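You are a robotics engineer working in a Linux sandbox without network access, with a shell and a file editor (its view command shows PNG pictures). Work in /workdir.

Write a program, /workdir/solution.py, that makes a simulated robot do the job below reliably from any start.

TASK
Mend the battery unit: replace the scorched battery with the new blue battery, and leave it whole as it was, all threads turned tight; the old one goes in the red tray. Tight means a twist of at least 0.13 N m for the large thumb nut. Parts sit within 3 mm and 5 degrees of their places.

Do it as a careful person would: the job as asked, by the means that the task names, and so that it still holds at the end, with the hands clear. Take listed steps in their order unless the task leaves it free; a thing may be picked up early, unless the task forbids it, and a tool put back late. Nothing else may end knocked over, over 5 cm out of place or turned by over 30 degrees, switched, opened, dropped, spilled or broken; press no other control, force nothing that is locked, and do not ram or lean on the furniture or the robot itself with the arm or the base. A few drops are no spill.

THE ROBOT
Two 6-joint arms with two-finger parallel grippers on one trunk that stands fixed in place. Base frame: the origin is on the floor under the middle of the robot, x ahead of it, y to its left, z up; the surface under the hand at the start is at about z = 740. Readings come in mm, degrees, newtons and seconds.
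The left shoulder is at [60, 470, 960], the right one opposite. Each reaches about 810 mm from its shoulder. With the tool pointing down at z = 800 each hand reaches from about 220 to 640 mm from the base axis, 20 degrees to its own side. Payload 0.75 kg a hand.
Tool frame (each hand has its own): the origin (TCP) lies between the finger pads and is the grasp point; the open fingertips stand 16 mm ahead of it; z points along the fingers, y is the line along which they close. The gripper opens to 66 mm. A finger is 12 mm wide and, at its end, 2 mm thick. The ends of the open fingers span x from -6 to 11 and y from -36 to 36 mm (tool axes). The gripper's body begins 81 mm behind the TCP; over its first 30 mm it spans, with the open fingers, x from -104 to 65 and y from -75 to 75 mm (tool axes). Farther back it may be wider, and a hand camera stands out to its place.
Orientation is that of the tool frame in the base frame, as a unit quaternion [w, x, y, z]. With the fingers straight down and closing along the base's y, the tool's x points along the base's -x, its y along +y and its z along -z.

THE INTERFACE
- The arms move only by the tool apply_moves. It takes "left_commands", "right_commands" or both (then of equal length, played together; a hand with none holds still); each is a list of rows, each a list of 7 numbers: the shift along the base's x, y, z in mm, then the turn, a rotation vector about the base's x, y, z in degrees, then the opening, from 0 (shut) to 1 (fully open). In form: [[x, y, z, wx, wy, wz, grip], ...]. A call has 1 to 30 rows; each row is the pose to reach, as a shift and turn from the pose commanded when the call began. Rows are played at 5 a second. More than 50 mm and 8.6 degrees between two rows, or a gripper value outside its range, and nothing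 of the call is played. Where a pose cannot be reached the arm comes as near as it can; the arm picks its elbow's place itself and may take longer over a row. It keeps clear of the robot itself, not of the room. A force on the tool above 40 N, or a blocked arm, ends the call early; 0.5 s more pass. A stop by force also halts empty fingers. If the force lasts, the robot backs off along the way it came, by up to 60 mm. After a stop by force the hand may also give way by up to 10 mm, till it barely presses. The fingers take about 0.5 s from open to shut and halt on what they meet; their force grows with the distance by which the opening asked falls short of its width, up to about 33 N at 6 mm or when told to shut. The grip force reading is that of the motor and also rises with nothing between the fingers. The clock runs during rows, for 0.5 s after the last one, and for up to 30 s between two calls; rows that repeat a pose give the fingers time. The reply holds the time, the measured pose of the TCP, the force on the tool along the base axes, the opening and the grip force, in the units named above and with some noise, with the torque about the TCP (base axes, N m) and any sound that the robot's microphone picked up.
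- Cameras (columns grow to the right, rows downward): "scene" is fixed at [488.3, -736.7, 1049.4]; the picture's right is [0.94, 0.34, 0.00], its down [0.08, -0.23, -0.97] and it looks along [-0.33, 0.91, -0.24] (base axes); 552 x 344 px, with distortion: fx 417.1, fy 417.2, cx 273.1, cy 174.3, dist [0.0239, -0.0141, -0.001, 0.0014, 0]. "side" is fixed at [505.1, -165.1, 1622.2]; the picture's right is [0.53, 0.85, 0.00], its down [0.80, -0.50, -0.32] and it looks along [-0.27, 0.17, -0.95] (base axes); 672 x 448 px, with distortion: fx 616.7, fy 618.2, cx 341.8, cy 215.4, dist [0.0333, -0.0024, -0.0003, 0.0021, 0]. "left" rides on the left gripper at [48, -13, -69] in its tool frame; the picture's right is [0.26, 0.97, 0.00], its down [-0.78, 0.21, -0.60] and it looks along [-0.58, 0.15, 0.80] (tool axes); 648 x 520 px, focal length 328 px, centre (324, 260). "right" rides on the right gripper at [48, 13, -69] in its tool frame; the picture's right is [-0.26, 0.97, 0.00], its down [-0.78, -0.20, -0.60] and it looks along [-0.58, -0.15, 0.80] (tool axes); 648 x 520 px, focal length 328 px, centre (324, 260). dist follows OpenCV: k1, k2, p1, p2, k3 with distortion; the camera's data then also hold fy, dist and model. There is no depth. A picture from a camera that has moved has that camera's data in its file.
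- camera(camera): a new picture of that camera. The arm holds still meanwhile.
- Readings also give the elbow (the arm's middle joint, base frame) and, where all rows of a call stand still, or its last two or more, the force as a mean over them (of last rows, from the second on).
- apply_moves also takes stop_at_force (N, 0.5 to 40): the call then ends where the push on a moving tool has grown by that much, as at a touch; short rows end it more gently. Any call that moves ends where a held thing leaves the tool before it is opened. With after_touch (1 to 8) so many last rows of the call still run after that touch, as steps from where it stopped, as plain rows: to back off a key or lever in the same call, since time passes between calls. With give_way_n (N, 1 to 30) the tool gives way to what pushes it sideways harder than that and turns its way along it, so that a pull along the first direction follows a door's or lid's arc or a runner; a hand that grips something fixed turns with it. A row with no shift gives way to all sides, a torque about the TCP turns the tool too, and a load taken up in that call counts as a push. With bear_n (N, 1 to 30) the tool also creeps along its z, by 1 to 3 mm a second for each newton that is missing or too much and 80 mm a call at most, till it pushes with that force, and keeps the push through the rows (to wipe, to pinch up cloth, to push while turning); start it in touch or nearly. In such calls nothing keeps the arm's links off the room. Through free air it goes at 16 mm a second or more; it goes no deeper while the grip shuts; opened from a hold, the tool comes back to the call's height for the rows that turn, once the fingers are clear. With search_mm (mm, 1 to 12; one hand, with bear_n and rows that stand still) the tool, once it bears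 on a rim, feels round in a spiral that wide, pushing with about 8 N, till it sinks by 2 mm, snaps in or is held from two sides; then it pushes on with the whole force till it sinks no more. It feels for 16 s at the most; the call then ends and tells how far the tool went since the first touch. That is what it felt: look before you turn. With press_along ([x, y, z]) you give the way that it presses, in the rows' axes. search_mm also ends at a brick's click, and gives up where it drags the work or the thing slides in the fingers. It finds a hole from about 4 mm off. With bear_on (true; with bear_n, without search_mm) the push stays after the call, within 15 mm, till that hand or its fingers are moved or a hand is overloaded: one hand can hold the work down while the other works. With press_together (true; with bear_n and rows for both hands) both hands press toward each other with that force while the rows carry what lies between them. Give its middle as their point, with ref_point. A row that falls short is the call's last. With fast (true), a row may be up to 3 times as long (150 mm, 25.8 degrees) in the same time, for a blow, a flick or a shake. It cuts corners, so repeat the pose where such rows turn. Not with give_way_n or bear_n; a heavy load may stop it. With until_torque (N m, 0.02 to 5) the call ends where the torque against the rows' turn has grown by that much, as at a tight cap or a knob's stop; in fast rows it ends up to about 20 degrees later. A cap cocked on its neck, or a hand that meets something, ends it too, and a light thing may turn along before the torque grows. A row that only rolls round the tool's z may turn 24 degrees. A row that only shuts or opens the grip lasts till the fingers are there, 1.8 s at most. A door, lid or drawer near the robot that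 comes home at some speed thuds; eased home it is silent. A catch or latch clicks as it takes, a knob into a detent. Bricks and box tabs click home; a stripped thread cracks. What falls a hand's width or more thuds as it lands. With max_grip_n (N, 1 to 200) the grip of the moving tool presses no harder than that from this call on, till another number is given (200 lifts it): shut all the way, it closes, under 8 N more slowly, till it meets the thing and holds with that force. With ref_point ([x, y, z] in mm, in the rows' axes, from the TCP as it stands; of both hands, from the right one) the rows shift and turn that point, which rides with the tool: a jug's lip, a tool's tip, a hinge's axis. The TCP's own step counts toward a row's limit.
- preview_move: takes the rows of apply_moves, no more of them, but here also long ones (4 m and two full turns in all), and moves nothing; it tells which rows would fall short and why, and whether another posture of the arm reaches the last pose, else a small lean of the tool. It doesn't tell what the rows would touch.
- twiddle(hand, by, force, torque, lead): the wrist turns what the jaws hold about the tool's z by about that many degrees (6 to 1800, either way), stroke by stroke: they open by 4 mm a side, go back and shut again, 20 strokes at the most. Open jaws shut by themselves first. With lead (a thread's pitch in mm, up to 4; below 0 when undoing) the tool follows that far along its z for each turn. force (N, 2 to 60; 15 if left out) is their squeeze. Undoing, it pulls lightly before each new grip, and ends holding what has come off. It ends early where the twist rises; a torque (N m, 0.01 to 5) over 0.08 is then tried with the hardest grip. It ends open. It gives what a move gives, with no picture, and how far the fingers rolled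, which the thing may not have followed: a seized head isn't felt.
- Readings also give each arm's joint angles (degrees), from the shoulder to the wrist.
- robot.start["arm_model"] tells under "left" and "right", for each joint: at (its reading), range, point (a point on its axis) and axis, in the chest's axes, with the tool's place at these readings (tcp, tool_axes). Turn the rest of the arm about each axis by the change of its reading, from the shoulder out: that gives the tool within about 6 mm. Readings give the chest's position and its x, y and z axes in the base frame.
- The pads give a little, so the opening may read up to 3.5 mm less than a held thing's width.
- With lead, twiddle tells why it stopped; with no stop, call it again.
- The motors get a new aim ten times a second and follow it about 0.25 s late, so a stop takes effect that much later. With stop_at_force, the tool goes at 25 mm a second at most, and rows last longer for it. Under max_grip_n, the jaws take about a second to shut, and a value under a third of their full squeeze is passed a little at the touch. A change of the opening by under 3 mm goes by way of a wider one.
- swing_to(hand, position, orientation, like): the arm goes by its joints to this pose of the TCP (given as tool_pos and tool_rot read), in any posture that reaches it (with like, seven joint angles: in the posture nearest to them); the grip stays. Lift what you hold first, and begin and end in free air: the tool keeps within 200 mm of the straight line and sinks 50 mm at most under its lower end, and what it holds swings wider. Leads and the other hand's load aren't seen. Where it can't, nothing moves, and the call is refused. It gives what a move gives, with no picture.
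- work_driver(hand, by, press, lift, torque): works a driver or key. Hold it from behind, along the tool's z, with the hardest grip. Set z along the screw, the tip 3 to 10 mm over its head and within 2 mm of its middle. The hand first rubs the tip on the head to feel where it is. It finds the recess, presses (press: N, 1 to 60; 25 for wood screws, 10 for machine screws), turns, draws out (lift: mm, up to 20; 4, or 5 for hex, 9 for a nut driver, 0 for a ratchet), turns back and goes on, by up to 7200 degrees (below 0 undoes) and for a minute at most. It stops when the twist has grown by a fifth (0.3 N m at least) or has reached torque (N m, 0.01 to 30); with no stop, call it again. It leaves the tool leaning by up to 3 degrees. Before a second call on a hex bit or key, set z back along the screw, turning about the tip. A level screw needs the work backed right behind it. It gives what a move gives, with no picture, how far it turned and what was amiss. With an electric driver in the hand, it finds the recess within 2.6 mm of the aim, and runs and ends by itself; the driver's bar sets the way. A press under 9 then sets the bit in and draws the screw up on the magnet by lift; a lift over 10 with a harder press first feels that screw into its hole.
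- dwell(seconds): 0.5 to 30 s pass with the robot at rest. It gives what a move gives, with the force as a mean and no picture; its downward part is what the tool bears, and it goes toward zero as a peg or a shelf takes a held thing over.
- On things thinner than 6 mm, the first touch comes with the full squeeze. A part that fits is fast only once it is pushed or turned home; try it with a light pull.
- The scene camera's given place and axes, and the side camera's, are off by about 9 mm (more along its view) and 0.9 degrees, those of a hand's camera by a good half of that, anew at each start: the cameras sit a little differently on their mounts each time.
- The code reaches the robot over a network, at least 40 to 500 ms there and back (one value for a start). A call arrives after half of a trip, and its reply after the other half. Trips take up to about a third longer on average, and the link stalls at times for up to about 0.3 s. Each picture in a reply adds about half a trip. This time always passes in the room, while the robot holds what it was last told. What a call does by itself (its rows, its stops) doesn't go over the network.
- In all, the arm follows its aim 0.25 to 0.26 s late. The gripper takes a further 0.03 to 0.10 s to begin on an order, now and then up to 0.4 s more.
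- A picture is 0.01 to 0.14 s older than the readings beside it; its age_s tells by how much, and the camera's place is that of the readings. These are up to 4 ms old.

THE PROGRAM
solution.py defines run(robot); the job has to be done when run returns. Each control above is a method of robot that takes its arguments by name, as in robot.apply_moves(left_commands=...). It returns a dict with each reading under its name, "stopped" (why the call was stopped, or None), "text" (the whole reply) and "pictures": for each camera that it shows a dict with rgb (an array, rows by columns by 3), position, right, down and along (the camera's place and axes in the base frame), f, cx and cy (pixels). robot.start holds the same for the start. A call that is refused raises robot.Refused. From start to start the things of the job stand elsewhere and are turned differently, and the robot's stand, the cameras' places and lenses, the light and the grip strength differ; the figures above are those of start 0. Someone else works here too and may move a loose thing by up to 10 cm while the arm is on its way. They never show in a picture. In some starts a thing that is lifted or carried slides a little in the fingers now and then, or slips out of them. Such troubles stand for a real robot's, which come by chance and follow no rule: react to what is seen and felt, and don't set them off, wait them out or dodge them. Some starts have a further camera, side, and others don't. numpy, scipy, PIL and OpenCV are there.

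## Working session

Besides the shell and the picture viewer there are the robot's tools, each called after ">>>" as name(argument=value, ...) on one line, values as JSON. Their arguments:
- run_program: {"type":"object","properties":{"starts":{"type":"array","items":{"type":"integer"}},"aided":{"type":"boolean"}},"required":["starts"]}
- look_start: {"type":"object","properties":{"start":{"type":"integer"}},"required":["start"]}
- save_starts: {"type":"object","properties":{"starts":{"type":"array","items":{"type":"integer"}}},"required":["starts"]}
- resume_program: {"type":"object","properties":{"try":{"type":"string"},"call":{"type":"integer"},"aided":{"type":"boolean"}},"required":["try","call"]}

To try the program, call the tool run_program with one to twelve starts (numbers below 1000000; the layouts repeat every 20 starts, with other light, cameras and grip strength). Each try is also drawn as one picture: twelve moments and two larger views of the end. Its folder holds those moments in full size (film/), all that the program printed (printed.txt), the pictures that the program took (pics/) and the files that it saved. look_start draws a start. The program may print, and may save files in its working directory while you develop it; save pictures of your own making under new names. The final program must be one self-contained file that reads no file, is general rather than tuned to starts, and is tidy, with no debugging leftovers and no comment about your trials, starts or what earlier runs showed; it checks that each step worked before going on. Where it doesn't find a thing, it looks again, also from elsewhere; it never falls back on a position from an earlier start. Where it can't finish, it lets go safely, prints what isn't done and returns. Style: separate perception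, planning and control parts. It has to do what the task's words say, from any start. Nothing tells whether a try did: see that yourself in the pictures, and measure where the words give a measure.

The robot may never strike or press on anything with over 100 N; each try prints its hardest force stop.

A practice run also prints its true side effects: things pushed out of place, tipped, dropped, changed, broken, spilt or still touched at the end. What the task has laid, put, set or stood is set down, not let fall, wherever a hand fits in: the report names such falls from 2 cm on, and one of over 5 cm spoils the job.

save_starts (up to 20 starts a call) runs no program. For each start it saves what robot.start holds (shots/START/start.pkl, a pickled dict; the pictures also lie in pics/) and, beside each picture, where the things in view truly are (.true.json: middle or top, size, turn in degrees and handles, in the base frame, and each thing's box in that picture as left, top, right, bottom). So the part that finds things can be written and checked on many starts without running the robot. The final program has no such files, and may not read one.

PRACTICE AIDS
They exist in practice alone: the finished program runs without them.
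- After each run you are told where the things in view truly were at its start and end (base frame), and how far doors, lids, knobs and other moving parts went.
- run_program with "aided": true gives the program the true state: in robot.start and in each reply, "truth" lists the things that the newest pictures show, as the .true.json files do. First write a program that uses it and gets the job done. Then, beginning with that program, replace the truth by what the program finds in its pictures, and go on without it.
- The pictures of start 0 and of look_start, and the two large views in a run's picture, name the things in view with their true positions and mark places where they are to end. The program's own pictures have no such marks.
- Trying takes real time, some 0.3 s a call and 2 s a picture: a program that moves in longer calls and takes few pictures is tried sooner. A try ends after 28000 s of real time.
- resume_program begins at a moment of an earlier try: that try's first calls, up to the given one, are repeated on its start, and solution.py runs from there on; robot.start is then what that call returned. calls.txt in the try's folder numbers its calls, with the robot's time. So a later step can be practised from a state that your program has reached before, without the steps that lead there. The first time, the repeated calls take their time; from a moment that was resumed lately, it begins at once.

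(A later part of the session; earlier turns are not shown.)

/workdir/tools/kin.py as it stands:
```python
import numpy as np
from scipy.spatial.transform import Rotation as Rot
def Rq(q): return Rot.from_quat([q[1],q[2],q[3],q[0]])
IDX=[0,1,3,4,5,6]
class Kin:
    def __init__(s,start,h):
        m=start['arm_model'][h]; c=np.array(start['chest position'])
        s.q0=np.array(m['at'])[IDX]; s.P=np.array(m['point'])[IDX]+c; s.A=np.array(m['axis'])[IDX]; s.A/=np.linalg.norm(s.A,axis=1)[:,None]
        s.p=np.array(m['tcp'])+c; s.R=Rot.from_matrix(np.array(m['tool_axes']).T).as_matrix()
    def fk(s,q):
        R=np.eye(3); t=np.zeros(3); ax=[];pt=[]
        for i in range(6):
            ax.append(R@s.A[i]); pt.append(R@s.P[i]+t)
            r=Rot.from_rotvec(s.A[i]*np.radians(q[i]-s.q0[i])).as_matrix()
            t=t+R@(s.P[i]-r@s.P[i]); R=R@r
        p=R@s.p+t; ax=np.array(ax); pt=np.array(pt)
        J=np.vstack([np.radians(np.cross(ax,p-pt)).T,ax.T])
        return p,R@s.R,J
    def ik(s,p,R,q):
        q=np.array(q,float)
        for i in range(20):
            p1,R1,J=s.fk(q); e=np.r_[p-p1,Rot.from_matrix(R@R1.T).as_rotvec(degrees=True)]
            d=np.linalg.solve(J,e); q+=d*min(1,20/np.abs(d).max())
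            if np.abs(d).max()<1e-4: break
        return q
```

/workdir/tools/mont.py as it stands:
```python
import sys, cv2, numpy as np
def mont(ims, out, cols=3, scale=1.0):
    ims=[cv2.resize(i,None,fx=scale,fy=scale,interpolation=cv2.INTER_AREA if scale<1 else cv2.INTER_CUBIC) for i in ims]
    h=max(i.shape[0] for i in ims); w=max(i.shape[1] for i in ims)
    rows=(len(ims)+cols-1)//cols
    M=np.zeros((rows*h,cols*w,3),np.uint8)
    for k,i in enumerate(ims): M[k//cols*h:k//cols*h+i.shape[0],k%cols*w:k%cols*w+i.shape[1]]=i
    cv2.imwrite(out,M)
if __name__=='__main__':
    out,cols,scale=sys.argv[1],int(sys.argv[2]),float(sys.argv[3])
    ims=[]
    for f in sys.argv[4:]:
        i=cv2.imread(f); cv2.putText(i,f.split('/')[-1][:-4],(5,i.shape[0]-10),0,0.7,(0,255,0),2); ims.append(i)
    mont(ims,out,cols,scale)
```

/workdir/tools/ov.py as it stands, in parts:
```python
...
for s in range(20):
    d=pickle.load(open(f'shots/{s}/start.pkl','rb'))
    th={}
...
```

View /workdir/view/a.jpg

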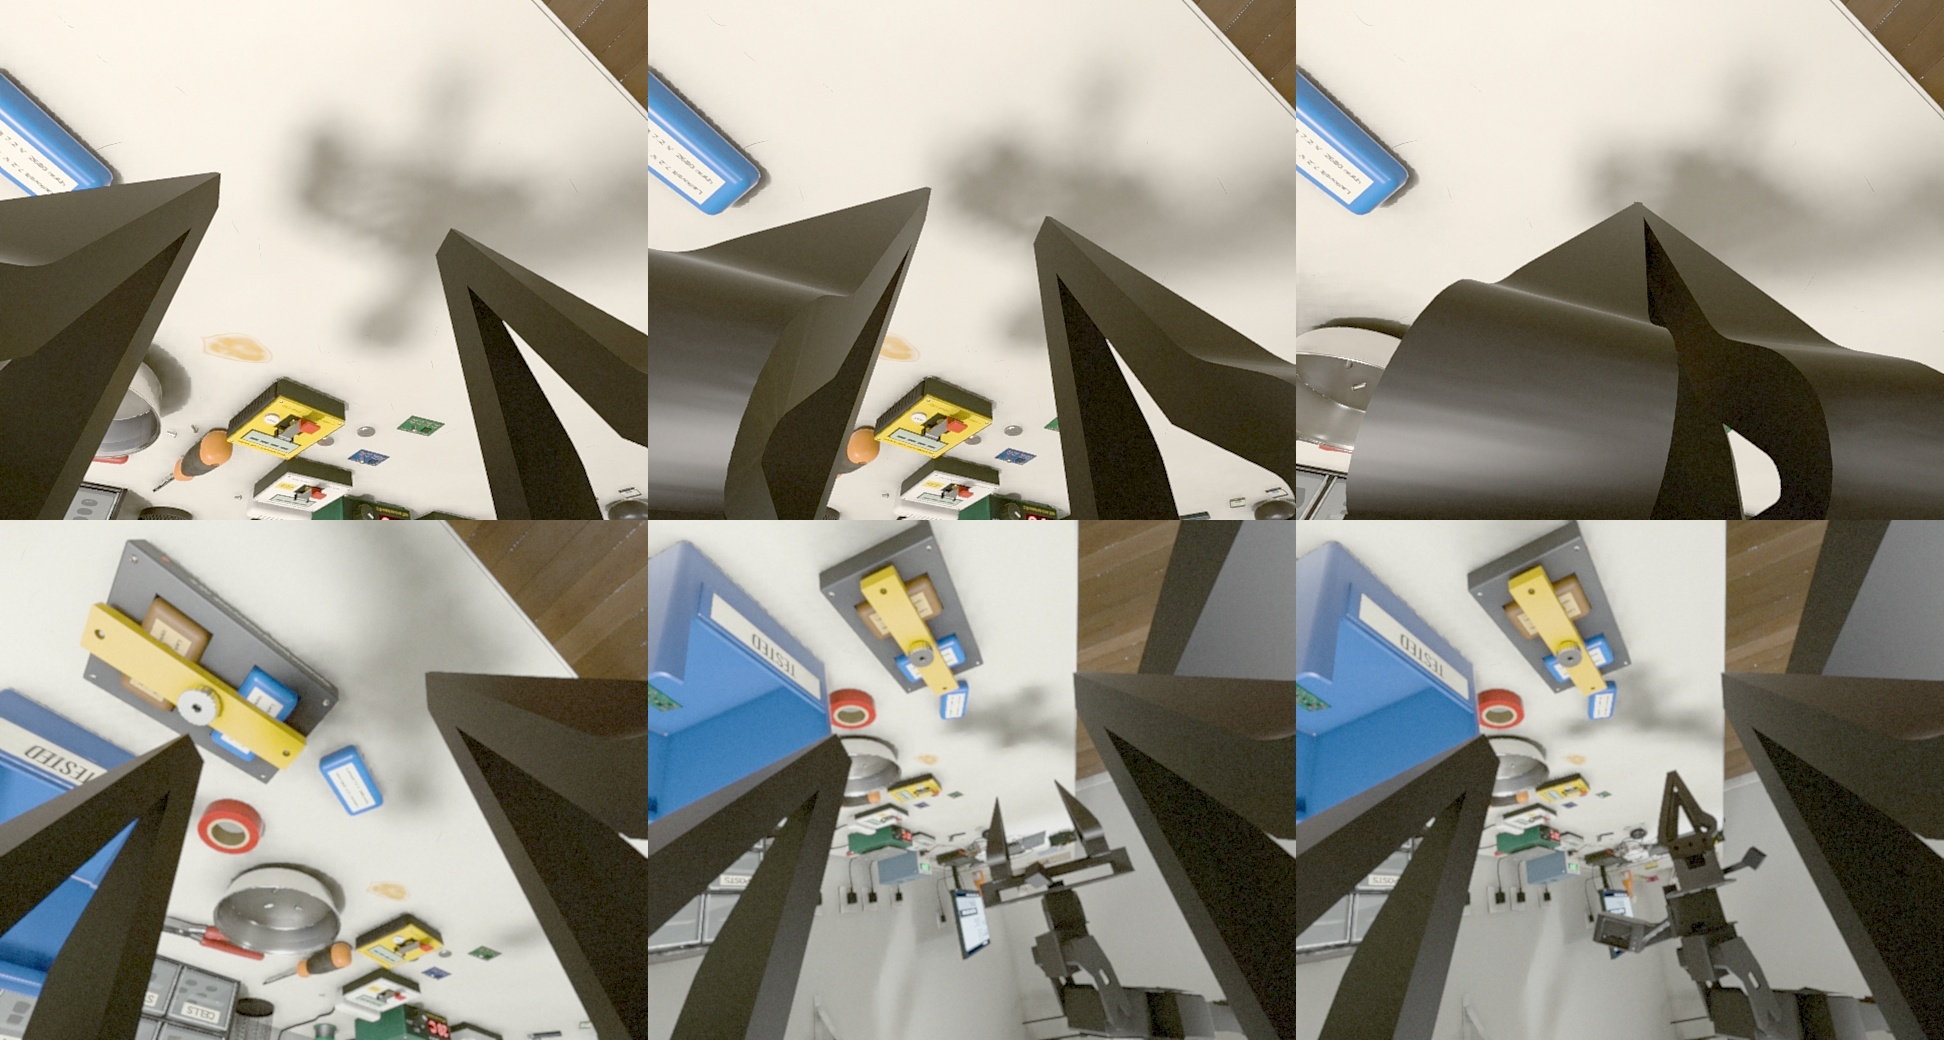

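```bash
mkdir -p /workdir/src; cd /workdir; cat > src/a_geometry.py <<'E'
"""Mend the battery unit: take off the thumb nut and the clamp bar, swap the scorched battery
for the new one, then put the bar back and turn the nut tight.

Lengths are in mm and angles in degrees; a pose is a 4 x 4 matrix.  The arms are soft and their
readings are some degrees off, so every grasp and every fit is aimed with the hand's own camera.
"""
import cv2
import numpy as np
from scipy.spatial.transform import Rotation


# ======================================================================================
# Geometry
# ======================================================================================

def turn(vector):
    """Rotation matrix of a rotation vector."""
    return cv2.Rodrigues(np.radians(np.array(vector, float)))[0]


def turn_vector(matrix):
    return Rotation.from_matrix(matrix[:3, :3]).as_rotvec(degrees=True)


def pose(position=(0, 0, 0), rotation=np.eye(3)):
    result = np.eye(4)
    result[:3, :3], result[:3, 3] = rotation, position
    return result


def level_pose(x, y, z, yaw=0.0):
    return pose((x, y, z), turn((0, 0, yaw)))


def inverse(p):
    return pose(-p[:3, :3].T @ p[:3, 3], p[:3, :3].T)


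def carry(p, points):
    """Points of the frame p, in the frame that p is given in."""
    return np.asarray(points, float) @ p[:3, :3].T + p[:3, 3]


def nudged(p, step):
    """The pose after a shift and a turn (six numbers) along its own axes."""
    return p @ pose(step[:3], turn(step[3:]))


def offset(start, end):
    """The step that takes start to end by nudged()."""
    between = inverse(start) @ end
    return np.r_[between[:3, 3], turn_vector(between)]


def moved(p, step):
    """The pose after a shift and a turn about its origin along the outer axes."""
    return pose(p[:3, 3] + step[:3], turn(step[3:]) @ p[:3, :3])


def motion(start, end):
    """The step that takes start to end by moved()."""
    return np.r_[end[:3, 3] - start[:3, 3], turn_vector(end[:3, :3] @ start[:3, :3].T)]


def raised(p, height):
    return pose((0, 0, height)) @ p


def yaw_of(p):
    return np.degrees(np.arctan2(p[1, 0], p[0, 0]))


def tilt_of(p):
    """Angle between the frame's z and the vertical line."""
    return np.degrees(np.arccos(min(1.0, abs(p[2, 2]))))


def unit(vectors):
    vectors = np.asarray(vectors, float)
    return vectors / np.maximum(np.linalg.norm(vectors, axis=-1, keepdims=True), 1e-9)


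def length(vector):
    return float(np.linalg.norm(vector))


def wrap(angle, period=360.0):
    return (angle + period / 2) % period - period / 2
E
cat > tools/dev.py <<'E'
import sys,glob,json,pickle,os
sys.path.insert(0,'/workdir/tools')
import numpy as np, cv2
np.set_printoptions(precision=2,suppress=True,linewidth=220)
from mont import mont
def load_src(g):
    for f in sorted(glob.glob('/workdir/src/*.py')): exec(compile(open(f).read(),f,'exec'),g)
def load_run(run):
    """list of (call number, camera name, picture dict, latest readings, truth)"""
    L=pickle.load(open(run+'/log.pkl','rb'))
    F=[f for f in sorted(glob.glob(run+'/pics/*.png'),key=lambda f:int(os.path.basename(f).split('_')[0])) if not os.path.basename(f).startswith('000_')]
    out=[];last=L[0][2];k=0
    for i,(n,kw,r) in enumerate(L):
        if 'left_tool_pos' in r: last=r
        if i and r.get('pictures'):
            for c,p in r['pictures'].items():
                p=dict(p); assert F[k].endswith(c+'.png'),(F[k],c); p['rgb']=cv2.imread(F[k])[...,::-1]; p['file']=F[k]; k+=1
                out.append((i,c,p,last,r.get('truth')))
    return L,out
E
cat > tools/fingers0.py <<'E'
from dev import *
load_src(globals())
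from scipy.optimize import least_squares
from kin import Rq
# data: (camera id, hand, rgb, gap, nominal mount)
D=[]
def given(p): return pose(p['position'],Rotation.from_matrix(np.array([p['right'],p['down'],p['along']]).T).as_matrix())
def tool(r,h): return pose(r[h+'_tool_pos'],Rq(r[h+'_tool_rot']).as_matrix())
M={'left':[],'right':[]}
for run in ('runs/004_start0','runs/004_start20'):
    L,P=load_run(run)
    for i,c,p,r,t in P:
        m=inverse(tool(r,c))@given(p); M[c].append(m)
        print(run,i,c,m[:3,3],turn_vector(m),r[c+'_finger_gap'])
E
python3 tools/fingers0.py | awk 'NR%2==0'
```

```text
runs/004_start0 5 left [ 47.78 -12.38 -67.53] [-31.25 -23.95  72.44] 50.0
runs/004_start0 9 left [ 47.68 -12.33 -67.59] [-31.25 -23.89  72.48] 16.0
runs/004_start0 15 left [ 48.3  -12.82 -67.79] [-31.03 -23.95  72.54] 65.9
runs/004_start0 19 left [ 47.63 -12.07 -67.87] [-31.1  -23.92  72.44] 65.9
runs/004_start0 23 left [ 47.19 -12.54 -67.84] [-31.15 -23.98  72.51] 65.9
runs/004_start0 30 right [ 47.23  12.54 -70.38] [-25.61 -33.36 100.82] 65.9
runs/004_start0 34 right [ 48.03  12.37 -70.39] [-25.76 -33.33 100.75] 65.9
runs/004_start0 42 right [ 48.06  12.14 -70.39] [-25.71 -33.18 100.81] 65.9
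runs/004_start0 46 right [ 48.12  12.22 -70.39] [-25.79 -33.22 100.8 ] 33.1
runs/004_start0 50 right [ 48.13  12.37 -70.27] [-25.79 -33.27 100.78] 0.0
runs/004_start0 55 right [ 47.55  12.71 -70.5 ] [-25.82 -33.32 100.82] 65.9
runs/004_start20 5 left [ 48.17 -12.41 -68.01] [-31.33 -23.98  72.46] 49.9
runs/004_start20 9 left [ 48.09 -12.41 -68.35] [-31.25 -23.97  72.46] 17.0
runs/004_start20 15 left [ 47.55 -13.07 -68.21] [-31.13 -23.86  72.38] 65.9
runs/004_start20 19 left [ 48.05 -13.01 -68.91] [-31.18 -23.89  72.44] 65.9
runs/004_start20 23 left [ 48.11 -12.46 -68.08] [-31.31 -24.07  72.42] 65.9
runs/004_start20 30 right [ 47.66  12.76 -70.36] [-25.58 -33.32 100.82] 65.9
runs/004_start20 34 right [ 47.63  12.12 -69.58] [-25.84 -33.37 100.86] 65.9
runs/004_start20 42 right [ 47.69  12.71 -70.19] [-25.71 -33.4  100.8 ] 65.9
runs/004_start20 46 right [ 47.68  12.55 -70.2 ] [-25.72 -33.38 100.84] 33.0
runs/004_start20 50 right [ 47.76  12.49 -70.1 ] [-25.73 -33.39 100.83] 0.0
runs/004_start20 55 right [ 47.24  12.75 -69.81] [-25.85 -33.51 100.84] 65.9
```

```bash
cd /workdir; cat > src/c_view.py <<'E'


# ======================================================================================
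# Perception: pictures and outlines
# ======================================================================================

# Colour mixes in which a surface stands out from what lies around it.
TONES = {
    "yellow": (0.5, 0.5, -1.0),
    "blue": (-0.7, -0.3, 1.0),
    "brown": (1.4, 0.0, -1.4),
    "red": (1.0, -0.5, -0.5),
    "dark": (-0.33, -0.34, -0.33),
    "light": (0.5, 0.5, 0.0),
}


class View:
    """One picture, white-balanced on the bench, with its lens."""

    def __init__(self, picture):
        rgb = np.ascontiguousarray(picture["rgb"], dtype=np.float32)
        self.rgb = rgb / self._white(rgb)
        self.height, self.width = rgb.shape[:2]
        self.focal = np.array([picture["f"], picture.get("fy", picture["f"])], float)
        self.centre = np.array([picture["cx"], picture["cy"]], float) - 0.5
        self.distortion = np.array(picture.get("dist", np.zeros(5)), float)
        axes = np.array([picture["right"], picture["down"], picture["along"]], float).T
        self.stated_pose = pose(picture["position"], Rotation.from_matrix(axes).as_matrix())

    @staticmethod
    def _white(rgb):
        pixels = rgb[::4, ::4].reshape(-1, 3)
        top, low = pixels.max(1), pixels.min(1)
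        pale = pixels[(low > 0.6 * top) & (top > 50)]
        if len(pale) < 200:
            return np.full(3, 200.0, np.float32)
        brightness = pale.sum(1)
        return pale[brightness >= np.percentile(brightness, 50)].mean(0)

    def project(self, points):
        """Pixels of points given in the camera's frame."""
        flat = points[..., :2] / np.maximum(points[..., 2:], 1.0)
        if self.distortion.any():
            k1, k2, p1, p2, k3 = self.distortion
            x, y = np.clip(flat[..., 0], -2, 2), np.clip(flat[..., 1], -2, 2)
            r2 = x * x + y * y
            radial = 1 + r2 * (k1 + r2 * (k2 + r2 * k3))
            flat = np.stack([x * radial + 2 * p1 * x * y + p2 * (r2 + 2 * x * x),
                             y * radial + 2 * p2 * x * y + p1 * (r2 + 2 * y * y)], -1)
        return flat * self.focal + self.centre

    def rays(self, pixels):
        """Directions in the camera's frame of the given pixels."""
        flat = (np.asarray(pixels, float).reshape(-1, 2) - self.centre) / self.focal
        if self.distortion.any():
            flat = cv2.undistortPoints(flat[:, None], np.eye(3), self.distortion)[:, 0]
        return np.c_[flat, np.ones(len(flat))]

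    def contains(self, pixels, margin=0.0):
        return ((pixels[..., 0] >= margin) & (pixels[..., 0] <= self.width - 1 - margin)
                & (pixels[..., 1] >= margin) & (pixels[..., 1] <= self.height - 1 - margin))

    def sample(self, pixels, image=None):
        """Colours at a rows x columns x 2 array of pixels."""
        return cv2.remap(self.rgb if image is None else image, pixels.astype(np.float32), None,
                         cv2.INTER_LINEAR, borderMode=cv2.BORDER_REPLICATE)


class Outline:
    """Points on the edges of a body: each with the edge's direction, the way out of the
    surface, the tone of that surface and how far the edge is trusted."""

    def __init__(self, points=(), along=(), out=(), tone=(0, 0, 0), trust=1.0):
        self.points = np.array(points, float).reshape(-1, 3)
        shape = self.points.shape
        self.along = np.broadcast_to(np.reshape(along, (-1, 3)), shape)
        self.out = np.broadcast_to(np.reshape(out, (-1, 3)), shape)
        self.tone = np.broadcast_to(TONES[tone] if isinstance(tone, str) else tone, shape)
        self.trust = np.broadcast_to(trust, shape[:1])

    def __len__(self):
        return len(self.points)

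    def __getitem__(self, chosen):
        return Outline(self.points[chosen], self.along[chosen], self.out[chosen],
                       self.tone[chosen], self.trust[chosen])

    def placed(self, p, trust=1.0):
        return Outline(carry(p, self.points), self.along @ p[:3, :3].T, self.out @ p[:3, :3].T,
                       self.tone, self.trust * trust)

    @staticmethod
    def joined(parts):
        parts = list(parts) + [Outline()]
        return Outline(*(np.concatenate([getattr(part, name) for part in parts])
                         for name in ("points", "along", "out", "tone", "trust")))


def line_outline(start, end, out, tone, trust=1.0, spacing=2.0):
    start, end = np.array(start, float), np.array(end, float)
    count = max(2, int(length(end - start) / spacing))
    share = (np.arange(count) + 0.5) / count
    return Outline(start + share[:, None] * (end - start), unit(end - start), out, tone, trust)


def ring_outline(centre, radius, tone, trust=1.0, count=16):
    """A level circle whose inside has the tone."""
    angles = np.arange(count) * 2 * np.pi / count
    out = np.c_[np.cos(angles), np.sin(angles), np.zeros(count)]
    return Outline(centre + radius * out, np.cross((0, 0, 1), out), out, tone, trust)


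def rectangle_outline(centre, half, tone, trust=1.0, corner=1.0):
    """A level rectangle whose inside has the tone."""
    parts = []
    for axis in (0, 1):
        run = np.eye(3)[1 - axis] * (half[1 - axis] - corner)
        for sign in (-1, 1):
            out = np.eye(3)[axis] * sign
            middle = centre + out * half[axis]
            parts.append(line_outline(middle - run, middle + run, out, tone, trust))
    return Outline.joined(parts)


def box_outline(eye, half, rounding, tone, trust=1.0, foot_trust=1.0):
    """The contour of a box with rounded edges around the origin, as seen from the eye."""
    core = np.array(half, float) - rounding
    parts = []
    for axis in range(3):
        a, b = (axis + 1) % 3, (axis + 2) % 3
        run = np.eye(3)[axis] * max(core[axis] - 0.7, 0.5)
        for sign_a, sign_b in ((-1, -1), (-1, 1), (1, -1), (1, 1)):
            if (eye[a] * sign_a > half[a]) == (eye[b] * sign_b > half[b]):
                continue
            middle = np.zeros(3)
            middle[a], middle[b] = sign_a * core[a], sign_b * core[b]
            out = unit(np.cross(run, eye - middle))
            out *= np.sign(out @ middle)
            weight = trust * (foot_trust if middle[2] < 0 else 1.0)
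            if weight > 0:
                edge = middle + rounding * out
                parts.append(line_outline(edge - run, edge + run, out, tone, weight))
    return Outline.joined(parts)


def image_normals(view, outline):
    """Pixels of an outline given in the camera's frame, and its outward normals there."""
    pixels = view.project(outline.points)
    run = unit(view.project(outline.points + 0.2 * outline.along) - pixels)
    normals = np.c_[run[:, 1], -run[:, 0]]
    outward = view.project(outline.points + 0.2 * outline.out) - pixels
    return pixels, normals * np.sign((normals * outward).sum(1))[:, None]


def find_edges(view, pixels, normals, tones, reach):
    """Search across each edge for the step in tone.  Returns how many pixels farther out it
    lies and how clear it is (0 to 1)."""
    steps = np.arange(-reach - 2, reach + 2.01, 0.5)
    across = pixels[:, None] + normals[:, None] * steps[:, None]
    sideways = np.c_[-normals[:, 1], normals[:, 0]][:, None]
    colours = sum(view.sample(across + shift * sideways) for shift in (-1.0, 0.0, 1.0)) / 3
    profile = cv2.GaussianBlur(np.einsum("nsc,nc->ns", colours, tones), (7, 1), 1.2)
    fall = profile[:, :-6] - profile[:, 6:]
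    brightness = np.maximum(colours[:, :-6].max(2), colours[:, 6:].max(2))
    steps = steps[3:-3]
    contrast = fall / (brightness + 0.3)
    best = np.argmax(contrast * np.exp(-0.5 * (steps / (0.9 * reach + 0.5)) ** 2), 1)
    rows = np.arange(len(best))
    for _ in range(3):
        best = np.clip(best, 1, len(steps) - 2)
        best += np.argmax(fall[rows[:, None], best[:, None] + (-1, 0, 1)], 1) - 1
    inside = (best > 0) & (best < len(steps) - 1)
    best = np.clip(best, 1, len(steps) - 2)
    before, peak, after = (fall[rows, best + k] for k in (-1, 0, 1))
    fine = np.clip(0.5 * (after - before) / np.maximum(2 * peak - before - after, 1e-6), -1, 1)
    clarity = np.clip((contrast[rows, best] - 0.035) / 0.12, 0, 1) * inside
    return steps[best] + 0.5 * fine, clarity
E
cat > tools/fingers1.py <<'E'
from dev import *
load_src(globals())
from scipy.optimize import least_squares
NOM={'left':pose((47.7,-12.5,-67.9),turn((-31.2,-23.95,72.45))),'right':pose((47.7,12.5,-70.3),turn((-25.75,-33.35,100.82)))}
D=[]
for s in range(1,20):
    d=pickle.load(open(f'shots/{s}/start.pkl','rb'))
    for h in NOM: D.append(((s,h),View(d['pictures'][h]),d[h+'_finger_gap']))
for s,run in ((0,'runs/004_start0'),(20,'runs/004_start20')):
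    L,P=load_run(run)
    for i,c,p,r,t in P:
        if r[c+'_finger_gap']>10: D.append(((s,c),View(p),r[c+'_finger_gap']))
def lines(g,gap):
    xa,xb,t,sa,sb,st,y0,sy=g; out=[]
    for s in (-1,1):
        y=gap/2+y0
        out+=[((xb+sb*2,s*(y+t+st*2),14),(xb+sb*32,s*(y+t+st*32),-16),(1,s*.2,0)),((xa+1,s*y,16),(xb-1,s*y,16),(0,-s,0.3)),((xa-sa*2,s*(y+sy*2),14),(xa-sa*50,s*(y+sy*50),-34),(-1,-s,0))]
    return out
def outline(g,gap):
    P=[line_outline(a,b,o,'dark',spacing=(1 if k%3==1 else 2)) for k,(a,b,o) in enumerate(lines(g,gap))]
    return Outline.joined(P),np.concatenate([[k]*len(p) for k,p in enumerate(P)])
# seed from hand-read lines of one picture
g=np.array([-4.5,4.5,1,0.3,0.3,0.2,0,0.])
v=[d for d in D if d[0]==(0,'left')][0][1]
obs=[[(220,173),(0,200)],[(220,173),(218,207)],[(218,207),(55,520)],[(452,229),(648,333)],[(452,229),(436,254)],[(436,254),(492,520)]]
def dist(v,M,ln,px):
    a,b=v.project(carry(inverse(M),np.array(ln[:2]))); n=unit(b-a); return (np.array(px)-a)@np.array([n[1],-n[0]])
def res(x):
    M=nudged(NOM['left'],x[8:]); return np.r_[np.concatenate([dist(v,M,l,o) for l,o in zip(lines(x[:8],65.9),obs)]),x[8:11]/3,x[11:]/.4,(x[:8]-g)/[2,2,1,1,1,1,.3,.01]]
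x=least_squares(res,np.r_[g,np.zeros(6)]).x; print(x); g=x[:8]
cams=sorted(set(d[0] for d in D)); X={}
def coarse(v,h,gap):
    o,_=outline(g,gap); oc=o.placed(inverse(NOM[h])); px,n=image_normals(v,oc)
    G=np.stack(np.meshgrid(*[np.arange(-12,12.1,1.)]*3),-1).reshape(-1,3)
    P=v.project(oc.points[None]-G[:,None]); im=cv2.GaussianBlur(np.log(v.rgb.max(2)+.1),(0,0),1.5)
    c=np.clip(v.sample(P+3*n,im)-v.sample(P-3*n,im),0,.8)*v.contains(P); s=c.mean(1); k=s.argmax(); return np.r_[G[k],0,0,0]
for c,v,gap in D:
    if c not in X: X[c]=coarse(v,c[1],gap)
for reach in (8,4,3):
    O=[]
    for c,v,gap in D:
        o,k=outline(g,gap); oc=o.placed(inverse(nudged(NOM[c[1]],X[c]))); px,n=image_normals(v,oc)
        d,w=find_edges(v,px,n,oc.tone,reach); ok=(w>.8)&v.contains(px,reach+2)
        O.append([(px+d[:,None]*n)[ok&(k==j)] for j in range(6)])
    def res(x):
        r=[]
        for (c,v,gap),o in zip(D,O):
            i=8+6*cams.index(c); M=nudged(NOM[c[1]],x[i:i+6])
            r+=[dist(v,M,l,p) for l,p in zip(lines(x[:8],gap),o) if len(p)]
        q=x[8:].reshape(-1,6)
        r=np.concatenate(r); r=np.sign(r)*np.sqrt(2*.25*(np.sqrt(1+r*r/.25)-1))
        return np.r_[r,(q/[4,4,4,.4,.4,.4]).ravel()]
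    from scipy.sparse import lil_matrix
    x0=np.r_[g,np.concatenate([X[c] for c in cams])]; n=len(res(x0)); S=lil_matrix((n,len(x0))); row=0
    for (c,v,gap),o in zip(D,O):
        m=sum(len(p) for p in o); i=8+6*cams.index(c); S[row:row+m,:8]=1; S[row:row+m,i:i+6]=1; row+=m
    for j in range(len(x0)-8): S[row+j,8+j]=1
    from scipy.optimize._numdiff import approx_derivative, group_columns
    gr=group_columns(S)
    sol=least_squares(res,x0,jac=lambda x:approx_derivative(res,x,method='2-point',sparsity=(S,gr)).toarray(),max_nfev=12); x=sol.x; g=x[:8]; X={c:x[8+6*i:14+6*i] for i,c in enumerate(cams)}
    print(reach,np.round(g,3).tolist(),np.sqrt(np.mean(sol.fun**2)))
for h in NOM:
    A=np.array([X[c] for c in cams if c[1]==h]); print(h,A.mean(0),A.std(0),np.abs(A).max(0))
for c in [(0,'left'),(0,'right'),(20,'left'),(20,'right')]: print(c,X[c])
pickle.dump((g,X),open('view/fingers.pkl','wb'))
E
cd /workdir; time PYTHONPATH=tools python3 tools/fingers1.py
```

```text
Traceback (most recent call last):
  File "/workdir/tools/fingers1.py", line 1, in <module>
    from dev import *
  File "/workdir/tools/dev.py", line 3, in <module>
    import numpy as np, cv2
ModuleNotFoundError: No module named 'cv2'

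real	0m0.079s
user	0m0.112s
sys	0m0.004s
```

```bash
cd /workdir; echo $PYTHONPATH; time python3 tools/fingers1.py
```

```text
[-4.14  5.56  0.16  0.23  0.32  0.12  0.08  0.03 -0.92  1.59  2.99  0.35 -1.5  -0.91]
8 [-2.003, 7.599, 2.419, 0.355, 0.213, 0.413, -0.013, 0.097] 0.49679255371713754
4 [-1.966, 7.747, 2.189, 0.36, 0.205, 0.431, -0.031, 0.1] 0.3354888287385848
3 [-1.967, 7.758, 2.166, 0.36, 0.205, 0.432, -0.031, 0.1] 0.30579111693634903
left [-0.78  1.02 -1.14 -0.09  0.15 -0.03] [2.59 2.45 5.81 0.27 0.24 0.28] [ 6.38  4.5  13.39  0.83  0.52  0.52]
right [ 0.88  0.01 -1.    0.02 -0.11  0.04] [2.94 3.24 5.47 0.21 0.22 0.33] [ 8.02  7.48 11.61  0.45  0.52  0.63]
(0, 'left') [-3.61 -1.33  1.73 -0.3   0.16  0.22]
(0, 'right') [ 4.87  1.45  6.64 -0.29 -0.19 -0.02]
(20, 'left') [-3.01  3.1  -5.97 -0.5   0.48 -0.41]
(20, 'right') [ 2.82  2.54 -1.49  0.04  0.48  0.54]
real	0m13.380s
user	0m19.068s
sys	0m0.781s
```

```bash
cd /workdir; cat > src/b_shapes.py <<'E'


# ======================================================================================
# What the parts and the hands measure
# ======================================================================================

BENCH = 740.0

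# The case's frame lies on the bench under the stud, y along the bar.
CASE_HALF = np.array([50.0, 76.0, 12.0])
CASE_ROUNDING = 1.5
DECK = 24.0
CASE_SCREW = np.array([44.0, 70.0, 24.5])
POCKET_Y = 34.0
POCKET_HALF = np.array([35.0, 19.5])
POCKET_FLOOR = 14.0
STUD_TOP, STUD_RADIUS = 50.0, 2.5
PIN_Y, PIN_TOP, PIN_RADIUS = 64.0, 41.0, 2.0

# The frames of the loose parts lie in their middles.
BATTERY_HALF = np.array([34.0, 18.5, 9.5])
BATTERY_ROUNDING = 5.0
LABEL_HALF = np.array([24.0, 12.0])
BAR_HALF = np.array([14.0, 74.0, 5.0])
BAR_HOLE, BAR_END_HOLE = 3.5, 2.8
NUT_RADIUS, NUT_HALF_HEIGHT, NUT_HOLE = 12.0, 6.0, 2.7
TRAY_HALF = np.array([62.5, 52.5, 13.0])

# A finger's tip in the tool frame, and how the finger widens behind it, per mm.
TIP_Z, TIP_X, TIP_THICKNESS = 16.0, (-1.97, 7.76), 2.17
FLARE_X, FLARE_INNER, FLARE_OUTER = (-0.36, 0.205), 0.1, 0.432
FULL_GAP = 66.0
E
cat > src/d_fit.py <<'E'


class Solid:
    """A convex body, given by its faces; it hides what lies behind it."""

    def __init__(self, normals, distances):
        self.normals, self.distances = unit(normals), np.array(distances, float)

    @staticmethod
    def box(half):
        return Solid(np.r_[np.eye(3), -np.eye(3)], np.r_[half, half])

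    @staticmethod
    def disc(radius, half_height):
        rim = ring_outline(np.zeros(3), 1.0, "dark", count=12).out
        return Solid(np.r_[rim, [(0, 0, 1), (0, 0, -1)]], [radius] * 12 + [half_height] * 2)

    @staticmethod
    def hull(points):
        faces = ConvexHull(points).equations
        return Solid(faces[:, :3], -faces[:, 3])

    def placed(self, p):
        normals = self.normals @ p[:3, :3].T
        return Solid(normals, self.distances + normals @ p[:3, 3])

    def hides(self, eye, points, margin=0.8):
        room = self.distances + margin - self.normals @ eye
        rate = (points - eye) @ self.normals.T
        crossing = room / np.where(np.abs(rate) < 1e-9, 1e-9, rate)
        enters = np.where(rate < 0, crossing, 0.0).max(1)
        leaves = np.where(rate >= 0, crossing, 1.0).min(1)
        return np.maximum(enters, 0.0) < np.minimum(leaves, 1.0)


def in_sight(outline, eye, solids):
    seen = np.ones(len(outline), bool)
    for solid in solids:
        seen &= ~solid.hides(eye, outline.points)
    return outline[seen]


class Fit:
    """Result of align(): the shift that makes the model fit, with its quality."""

    def __init__(self, shift, support, points, spread):
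        self.shift = shift
        self.support = support    # share of the visible outline that lies on edges
        self.points = points      # number of outline points on edges
        self.spread = spread      # covariance along the pivot's axes


def align(view, camera, outline_from, pivot, leeway, reaches=(10, 6, 4, 3, 2)):
    """Move a model until its outline lies on the picture's edges.

    outline_from(shift) gives the visible outline of the model when moved by shift.  The model
    moves and turns about the pivot, by about the leeway (six standard deviations)."""
    prior = np.diag(1.0 / np.square(leeway))
    step, to_camera = np.zeros(6), inverse(camera)
    support, points, information = 0.0, 0, prior
    for reach in reaches:
        frame = nudged(pivot, step)
        outline = outline_from(frame @ inverse(pivot)).placed(to_camera)
        outline = outline[(outline.points[:, 2] > 20) & view.contains(view.project(outline.points), 4)]
        if len(outline) < 5:
            return Fit(np.eye(4), 0.0, 0, np.linalg.inv(prior))
        pixels, normals = image_normals(view, outline)
        distance, clarity = find_edges(view, pixels, normals, outline.tone, reach)
        targets = pixels + distance[:, None] * normals
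        local = carry(inverse(to_camera @ frame), outline.points)

        def misses(trial):
            seen = view.project(carry(to_camera @ nudged(pivot, trial), local))
            return ((seen - targets) * normals).sum(1)

        miss = misses(step)
        slope = np.stack([(misses(step + 0.01 * e) - miss) / 0.01 for e in np.eye(6)], 1)
        for scale in np.geomspace(reach, max(0.6, reach / 4), 5):
            weight = 0.5 * clarity * outline.trust / (1 + (miss / scale) ** 2) ** 2
            information = slope.T @ (slope * weight[:, None]) + prior
            step = step - np.linalg.solve(information, slope.T @ (weight * miss) + prior @ step)
            miss = misses(step)
        on_edge = (np.abs(miss) < 1.2) & (clarity > 0.3)
        support, points = float(outline.trust @ on_edge / outline.trust.sum()), int(on_edge.sum())
    return Fit(nudged(pivot, step) @ inverse(pivot), support, points, np.linalg.inv(information))
E
sed -i 's/^from scipy.spatial.transform import Rotation/from scipy.spatial import ConvexHull\nfrom scipy.spatial.transform import Rotation/' src/a_geometry.py
cat > src/e_models.py <<'E'


# ======================================================================================
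# Perception: models of the parts and of the fingers
# ======================================================================================

def finger_corner(side, gap, back, near, outer):
    """A corner of a finger's cross-section, so far back from its tip."""
    y = gap / 2 + (TIP_THICKNESS + FLARE_OUTER * back if outer else FLARE_INNER * back)
    return np.array([TIP_X[near] + FLARE_X[near] * back, side * y, TIP_Z - back])


def finger_outline(gap):
    parts = []
    for side in (-1, 1):
        corner = lambda back, near, outer: finger_corner(side, gap, back, near, outer)
        parts += [line_outline(corner(2, 1, 1), corner(32, 1, 1), (1, 0.2 * side, 0), "dark"),
                  line_outline(corner(2, 0, 0), corner(50, 0, 0), (-1, -side, 0), "dark"),
                  line_outline(corner(0, 0, 0) + (1, 0, 0), corner(0, 1, 0) - (1, 0, 0),
                               (0, -side, 0.3), "dark", spacing=1.0)]
    return Outline.joined(parts)


def finger_solids(gap):
    solids = []
    for side in (-1, 1):
        blade = [finger_corner(side, gap, back, near, outer)
                 for back in (0, 60) for near in (0, 1) for outer in (0, 1)]
        knuckle = [(x, side * (gap / 2 + y), z) for y in (3, 24)
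                   for x, z in ((15, -22), (28, -42), (33, -62), (-20, -22), (-25, -62))]
        solids += [Solid.hull(blade), Solid.hull(knuckle)]
    return solids


def case_outline(eye):
    middle = np.array([0, 0, DECK - CASE_HALF[2]])
    parts = [box_outline(eye - middle, CASE_HALF, CASE_ROUNDING, "dark", foot_trust=0.0).placed(pose(middle))]
    for side in (-1, 1):
        parts.append(rectangle_outline(np.array([0, side * POCKET_Y, DECK]), POCKET_HALF, "dark", 0.3))
    return Outline.joined(parts)


def battery_outline(eye, tone):
    parts = [box_outline(eye, BATTERY_HALF, BATTERY_ROUNDING, tone, foot_trust=0.3)]
    if eye[2] > BATTERY_HALF[2]:
        parts.append(rectangle_outline(np.array([0, 0, BATTERY_HALF[2]]), LABEL_HALF, "light"))
    return Outline.joined(parts)


def bar_outline(eye):
    parts = [box_outline(eye, BAR_HALF, 0.0, "yellow", foot_trust=0.7)]
    top = BAR_HALF[2] * np.sign(eye[2])
    for y, radius in ((-PIN_Y, BAR_END_HOLE), (0, BAR_HOLE), (PIN_Y, BAR_END_HOLE)):
        parts.append(ring_outline(np.array([0, y, top]), radius, -np.array(TONES["yellow"]), count=10))
    return Outline.joined(parts)


def nut_outline(eye):
    top = np.array([0, 0, NUT_HALF_HEIGHT * np.sign(eye[2])])
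    rim = ring_outline(top, NUT_RADIUS, -np.array(TONES["yellow"]), count=36)
    return Outline.joined([rim, ring_outline(top, NUT_HOLE, "dark", count=12)])
E
cat > tools/geo1.py <<'E'
from dev import *
load_src(globals())
from kin import *
NOM={'left':pose((47.7,-12.5,-67.9),turn((-31.2,-23.95,72.45))),'right':pose((47.7,12.5,-70.3),turn((-25.75,-33.35,100.82)))}
_,X=pickle.load(open('view/fingers.pkl','rb'))
def tool(r,h): return pose(r[h+'_tool_pos'],Rq(r[h+'_tool_rot']).as_matrix())
CASE=level_pose(415,10,740)
def bodies():
    zb=POCKET_FLOOR+BATTERY_HALF[2]
    return [(CASE,case_outline,Solid.box(CASE_HALF).placed(pose((0,0,DECK-CASE_HALF[2])))),
      (CASE@pose((0,POCKET_Y,zb)),lambda e:battery_outline(e,'blue'),Solid.box(BATTERY_HALF)),
      (CASE@pose((0,-POCKET_Y,zb)),lambda e:battery_outline(e,'brown'),Solid.box(BATTERY_HALF)),
      (CASE@pose((0,0,zb+BATTERY_HALF[2]+5)),bar_outline,Solid.box(BAR_HALF)),
      (CASE@pose((0,0,zb+BATTERY_HALF[2]+16)),nut_outline,Solid.disc(NUT_RADIUS,6))]
def scene(cam,M,gap,which=range(5),masks=None):
    eye=cam[:3,3]; B=bodies(); F=[s.placed(cam@inverse(M)) for s in finger_solids(gap)]; out=[]
    for i,(p,f,s) in enumerate(B):
        if i not in which: continue
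        o=f(carry(inverse(p),eye)).placed(p)
        if masks is None or i not in masks:
            seen=np.ones(len(o),bool)
            for s in F+[b[2].placed(b[0]) for j,b in enumerate(B) if j!=i and (j>i or j==0 and i<3)]: seen&=~s.hides(eye,o.points)
            if masks is not None: masks[i]=seen
        else: seen=masks[i]
        out.append(o[seen])
    return Outline.joined(out)
def draw(v,cam,o,sc=2):
    im=cv2.resize(np.clip(v.rgb[...,::-1]*220,0,255).astype(np.uint8),None,fx=sc,fy=sc,interpolation=cv2.INTER_CUBIC)
    for p in v.project(carry(inverse(cam),o.points)): cv2.circle(im,tuple(int(round(x*16)) for x in np.clip((p+.5)*sc-.5,-1e4,1e4)),20,(0,255,0),-1,cv2.LINE_AA,4)
    return im
def centroid_init(v,cam):
    y=(v.rgb@np.array(TONES['yellow']))/(v.rgb.max(2)+.15)>.5
    n,lab,st,ce=cv2.connectedComponentsWithStats(y.astype(np.uint8)); k=1+st[1:,4].argmax()
    r=v.rays(np.argwhere(lab==k)[:,::-1])@cam[:3,:3].T; P=cam[:3,3]+r*((783-cam[2,3])/r[:,2])[:,None]
    (cx,cy),_,_=cv2.minAreaRect(P[:,:2].astype(np.float32))
    return pose((415-cx,10-cy,0))@cam
if __name__=='__main__':
  OUT=[];ims=[]
  for s,run in ((0,'runs/004_start0'),(20,'runs/004_start20')):
    L,P=load_run(run)
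    for i,c,p,r,t in P[5:15]:
        v=View(p); M=nudged(NOM[c],X[(s,c)]); T=tool(r,c); cam=centroid_init(v,T@M); gap=r[c+'_finger_gap']
        for which,re in (((3,),(16,10,6,4)),(range(5),(8,6,4,3,2))):
            f=align(v,cam,lambda S:scene(inverse(S)@cam,M,gap,which).placed(S),CASE@pose((0,0,40)),[10,10,10,4,4,4],re); cam=inverse(f.shift)@cam
        K=Kin(L[0][2],c); q=K.ik(T[:3,3],T[:3,:3],np.array(r[c+'_joint angles'])[IDX]); Tt=cam@inverse(M); qt=K.ik(Tt[:3,3],Tt[:3,:3],q)
        print(s,i,c,round(f.support,2),f.points,'d',motion(T,Tt),'dq',qt-q,'q',np.round(q)); OUT.append((p,cam,M,gap))
        ims.append(draw(v,cam,scene(cam,M,gap))[:700,200:1100])
  pickle.dump(OUT,open('view/geo.pkl','wb'))
  mont([ims[i] for i in (0,2,6,13)],'view/a.jpg',2)
E
time python3 tools/geo1.py
```

```text
0 15 left 0.5 204 d [ -0.53 -29.67  -0.72   0.33  -0.19  -2.81] dq [  1.89  20.27 -40.    -0.35  19.9   -0.65] q [ 52.  57.  35.   1.  89. -38.]
0 17 left 0.79 428 d [-1.2  -0.33 -0.8   0.26 -0.38 -2.8 ] dq [ 0.3  -0.19  0.51 -0.52 -0.34 -2.47] q [52. 57. 37.  1. 87.  7.]
0 19 left 0.76 383 d [-1.25 -0.11 -0.62 -0.17 -0.35 -2.85] dq [ 0.18 -0.73  1.54 -0.22 -1.16 -2.65] q [52. 57. 39.  0. 86. 52.]
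0 21 left 0.82 411 d [-1.26 -0.72 -0.6  -0.14 -0.5  -2.91] dq [ 0.27 -0.71  1.49 -0.37 -1.24 -2.59] q [53. 57. 38. -1. 87. 97.]
0 23 left 0.43 239 d [ -0.51 -24.26  -0.82   0.32  -0.41  -2.9 ] dq [  1.63  20.91 -41.45  -0.62  20.51  -1.86] q [ 53.  57.  35.  -1.  90. 143.]
0 28 right 0.49 223 d [ 0.18 13.14  0.69 -1.37 -2.19 -0.29] dq [  1.6    7.4  -14.67  -2.56   7.16   1.45] q [ 53.  59.  31.  -1.  91. 143.]
0 30 right 0.81 347 d [ 0.01  1.95  0.49 -1.24 -2.07 -0.14] dq [ 0.93  0.38 -0.78 -2.37  0.21  1.18] q [53. 59. 34. -1. 89. 98.]
0 32 right 0.76 367 d [-0.48  1.61  0.06 -1.26 -2.04 -0.14] dq [ 0.95  0.15 -0.28 -2.37 -0.04  1.25] q [53. 58. 36. -0. 87. 53.]
0 34 right 0.79 394 d [-0.99  1.47  0.35 -1.57 -2.23 -0.23] dq [ 1.09  0.15 -0.35 -2.7   0.13  1.41] q [53. 58. 34.  1. 89.  8.]
0 36 right 0.8 452 d [-0.14  1.06  0.11 -1.45 -2.17 -0.29] dq [ 0.96  0.15 -0.31 -2.58  0.02  1.25] q [ 53.  59.  32.   1.  91. -37.]
20 15 left 0.5 217 d [ -0.24 -29.57  -0.75   0.29  -0.22  -2.63] dq [  1.87  20.26 -40.    -0.35  19.84  -0.51] q [ 52.  57.  35.   1.  89. -38.]
20 17 left 0.8 438 d [-1.02 -0.41 -0.67  0.29 -0.39 -2.72] dq [ 0.3  -0.06  0.25 -0.55 -0.16 -2.38] q [52. 57. 38.  1. 87.  7.]
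20 19 left 0.76 380 d [-1.47 -0.55 -0.14 -0.02 -0.3  -2.8 ] dq [ 0.25 -0.45  0.91 -0.29 -0.66 -2.52] q [52. 56. 39.  0. 86. 52.]
20 21 left 0.82 416 d [-0.82 -1.01 -0.27 -0.15 -0.39 -2.87] dq [ 0.22 -0.42  0.86 -0.29 -0.83 -2.61] q [53. 56. 39. -1. 87. 97.]
20 23 left 0.81 393 d [-0.37 -0.92 -0.73  0.08 -0.25 -2.73] dq [ 0.18  0.01  0.12 -0.28 -0.28 -2.53] q [ 53.  56.  37.  -1.  88. 142.]
20 28 right 0.47 220 d [ 0.52 14.79 -0.11 -1.41 -1.96 -0.1 ] dq [  1.61   6.34 -12.36  -2.36   6.06   1.42] q [ 53.  60.  31.  -1.  91. 143.]
20 30 right 0.83 370 d [-0.12  1.55  0.21 -1.13 -1.93 -0.15] dq [ 0.85  0.18 -0.34 -2.19 -0.04  1.1 ] q [53. 59. 33. -1. 89. 98.]
20 32 right 0.75 354 d [-0.37  1.76 -0.2  -1.41 -1.98 -0.23] dq [ 0.96  0.52 -0.94 -2.4   0.41  1.31] q [53. 58. 35. -0. 88. 53.]
20 34 right 0.82 412 d [-0.36  1.33 -0.6  -1.48 -2.02 -0.36] dq [ 0.95  0.4  -0.66 -2.48  0.24  1.36] q [53. 58. 33.  1. 90.  8.]
20 36 right 0.82 469 d [ 0.01  1.05 -0.14 -1.47 -2.06 -0.36] dq [ 0.92  0.37 -0.7  -2.5   0.27  1.24] q [ 53.  59.  30.   1.  92. -37.]
real	0m2.574s
user	0m2.541s
sys	0m0.175s
```

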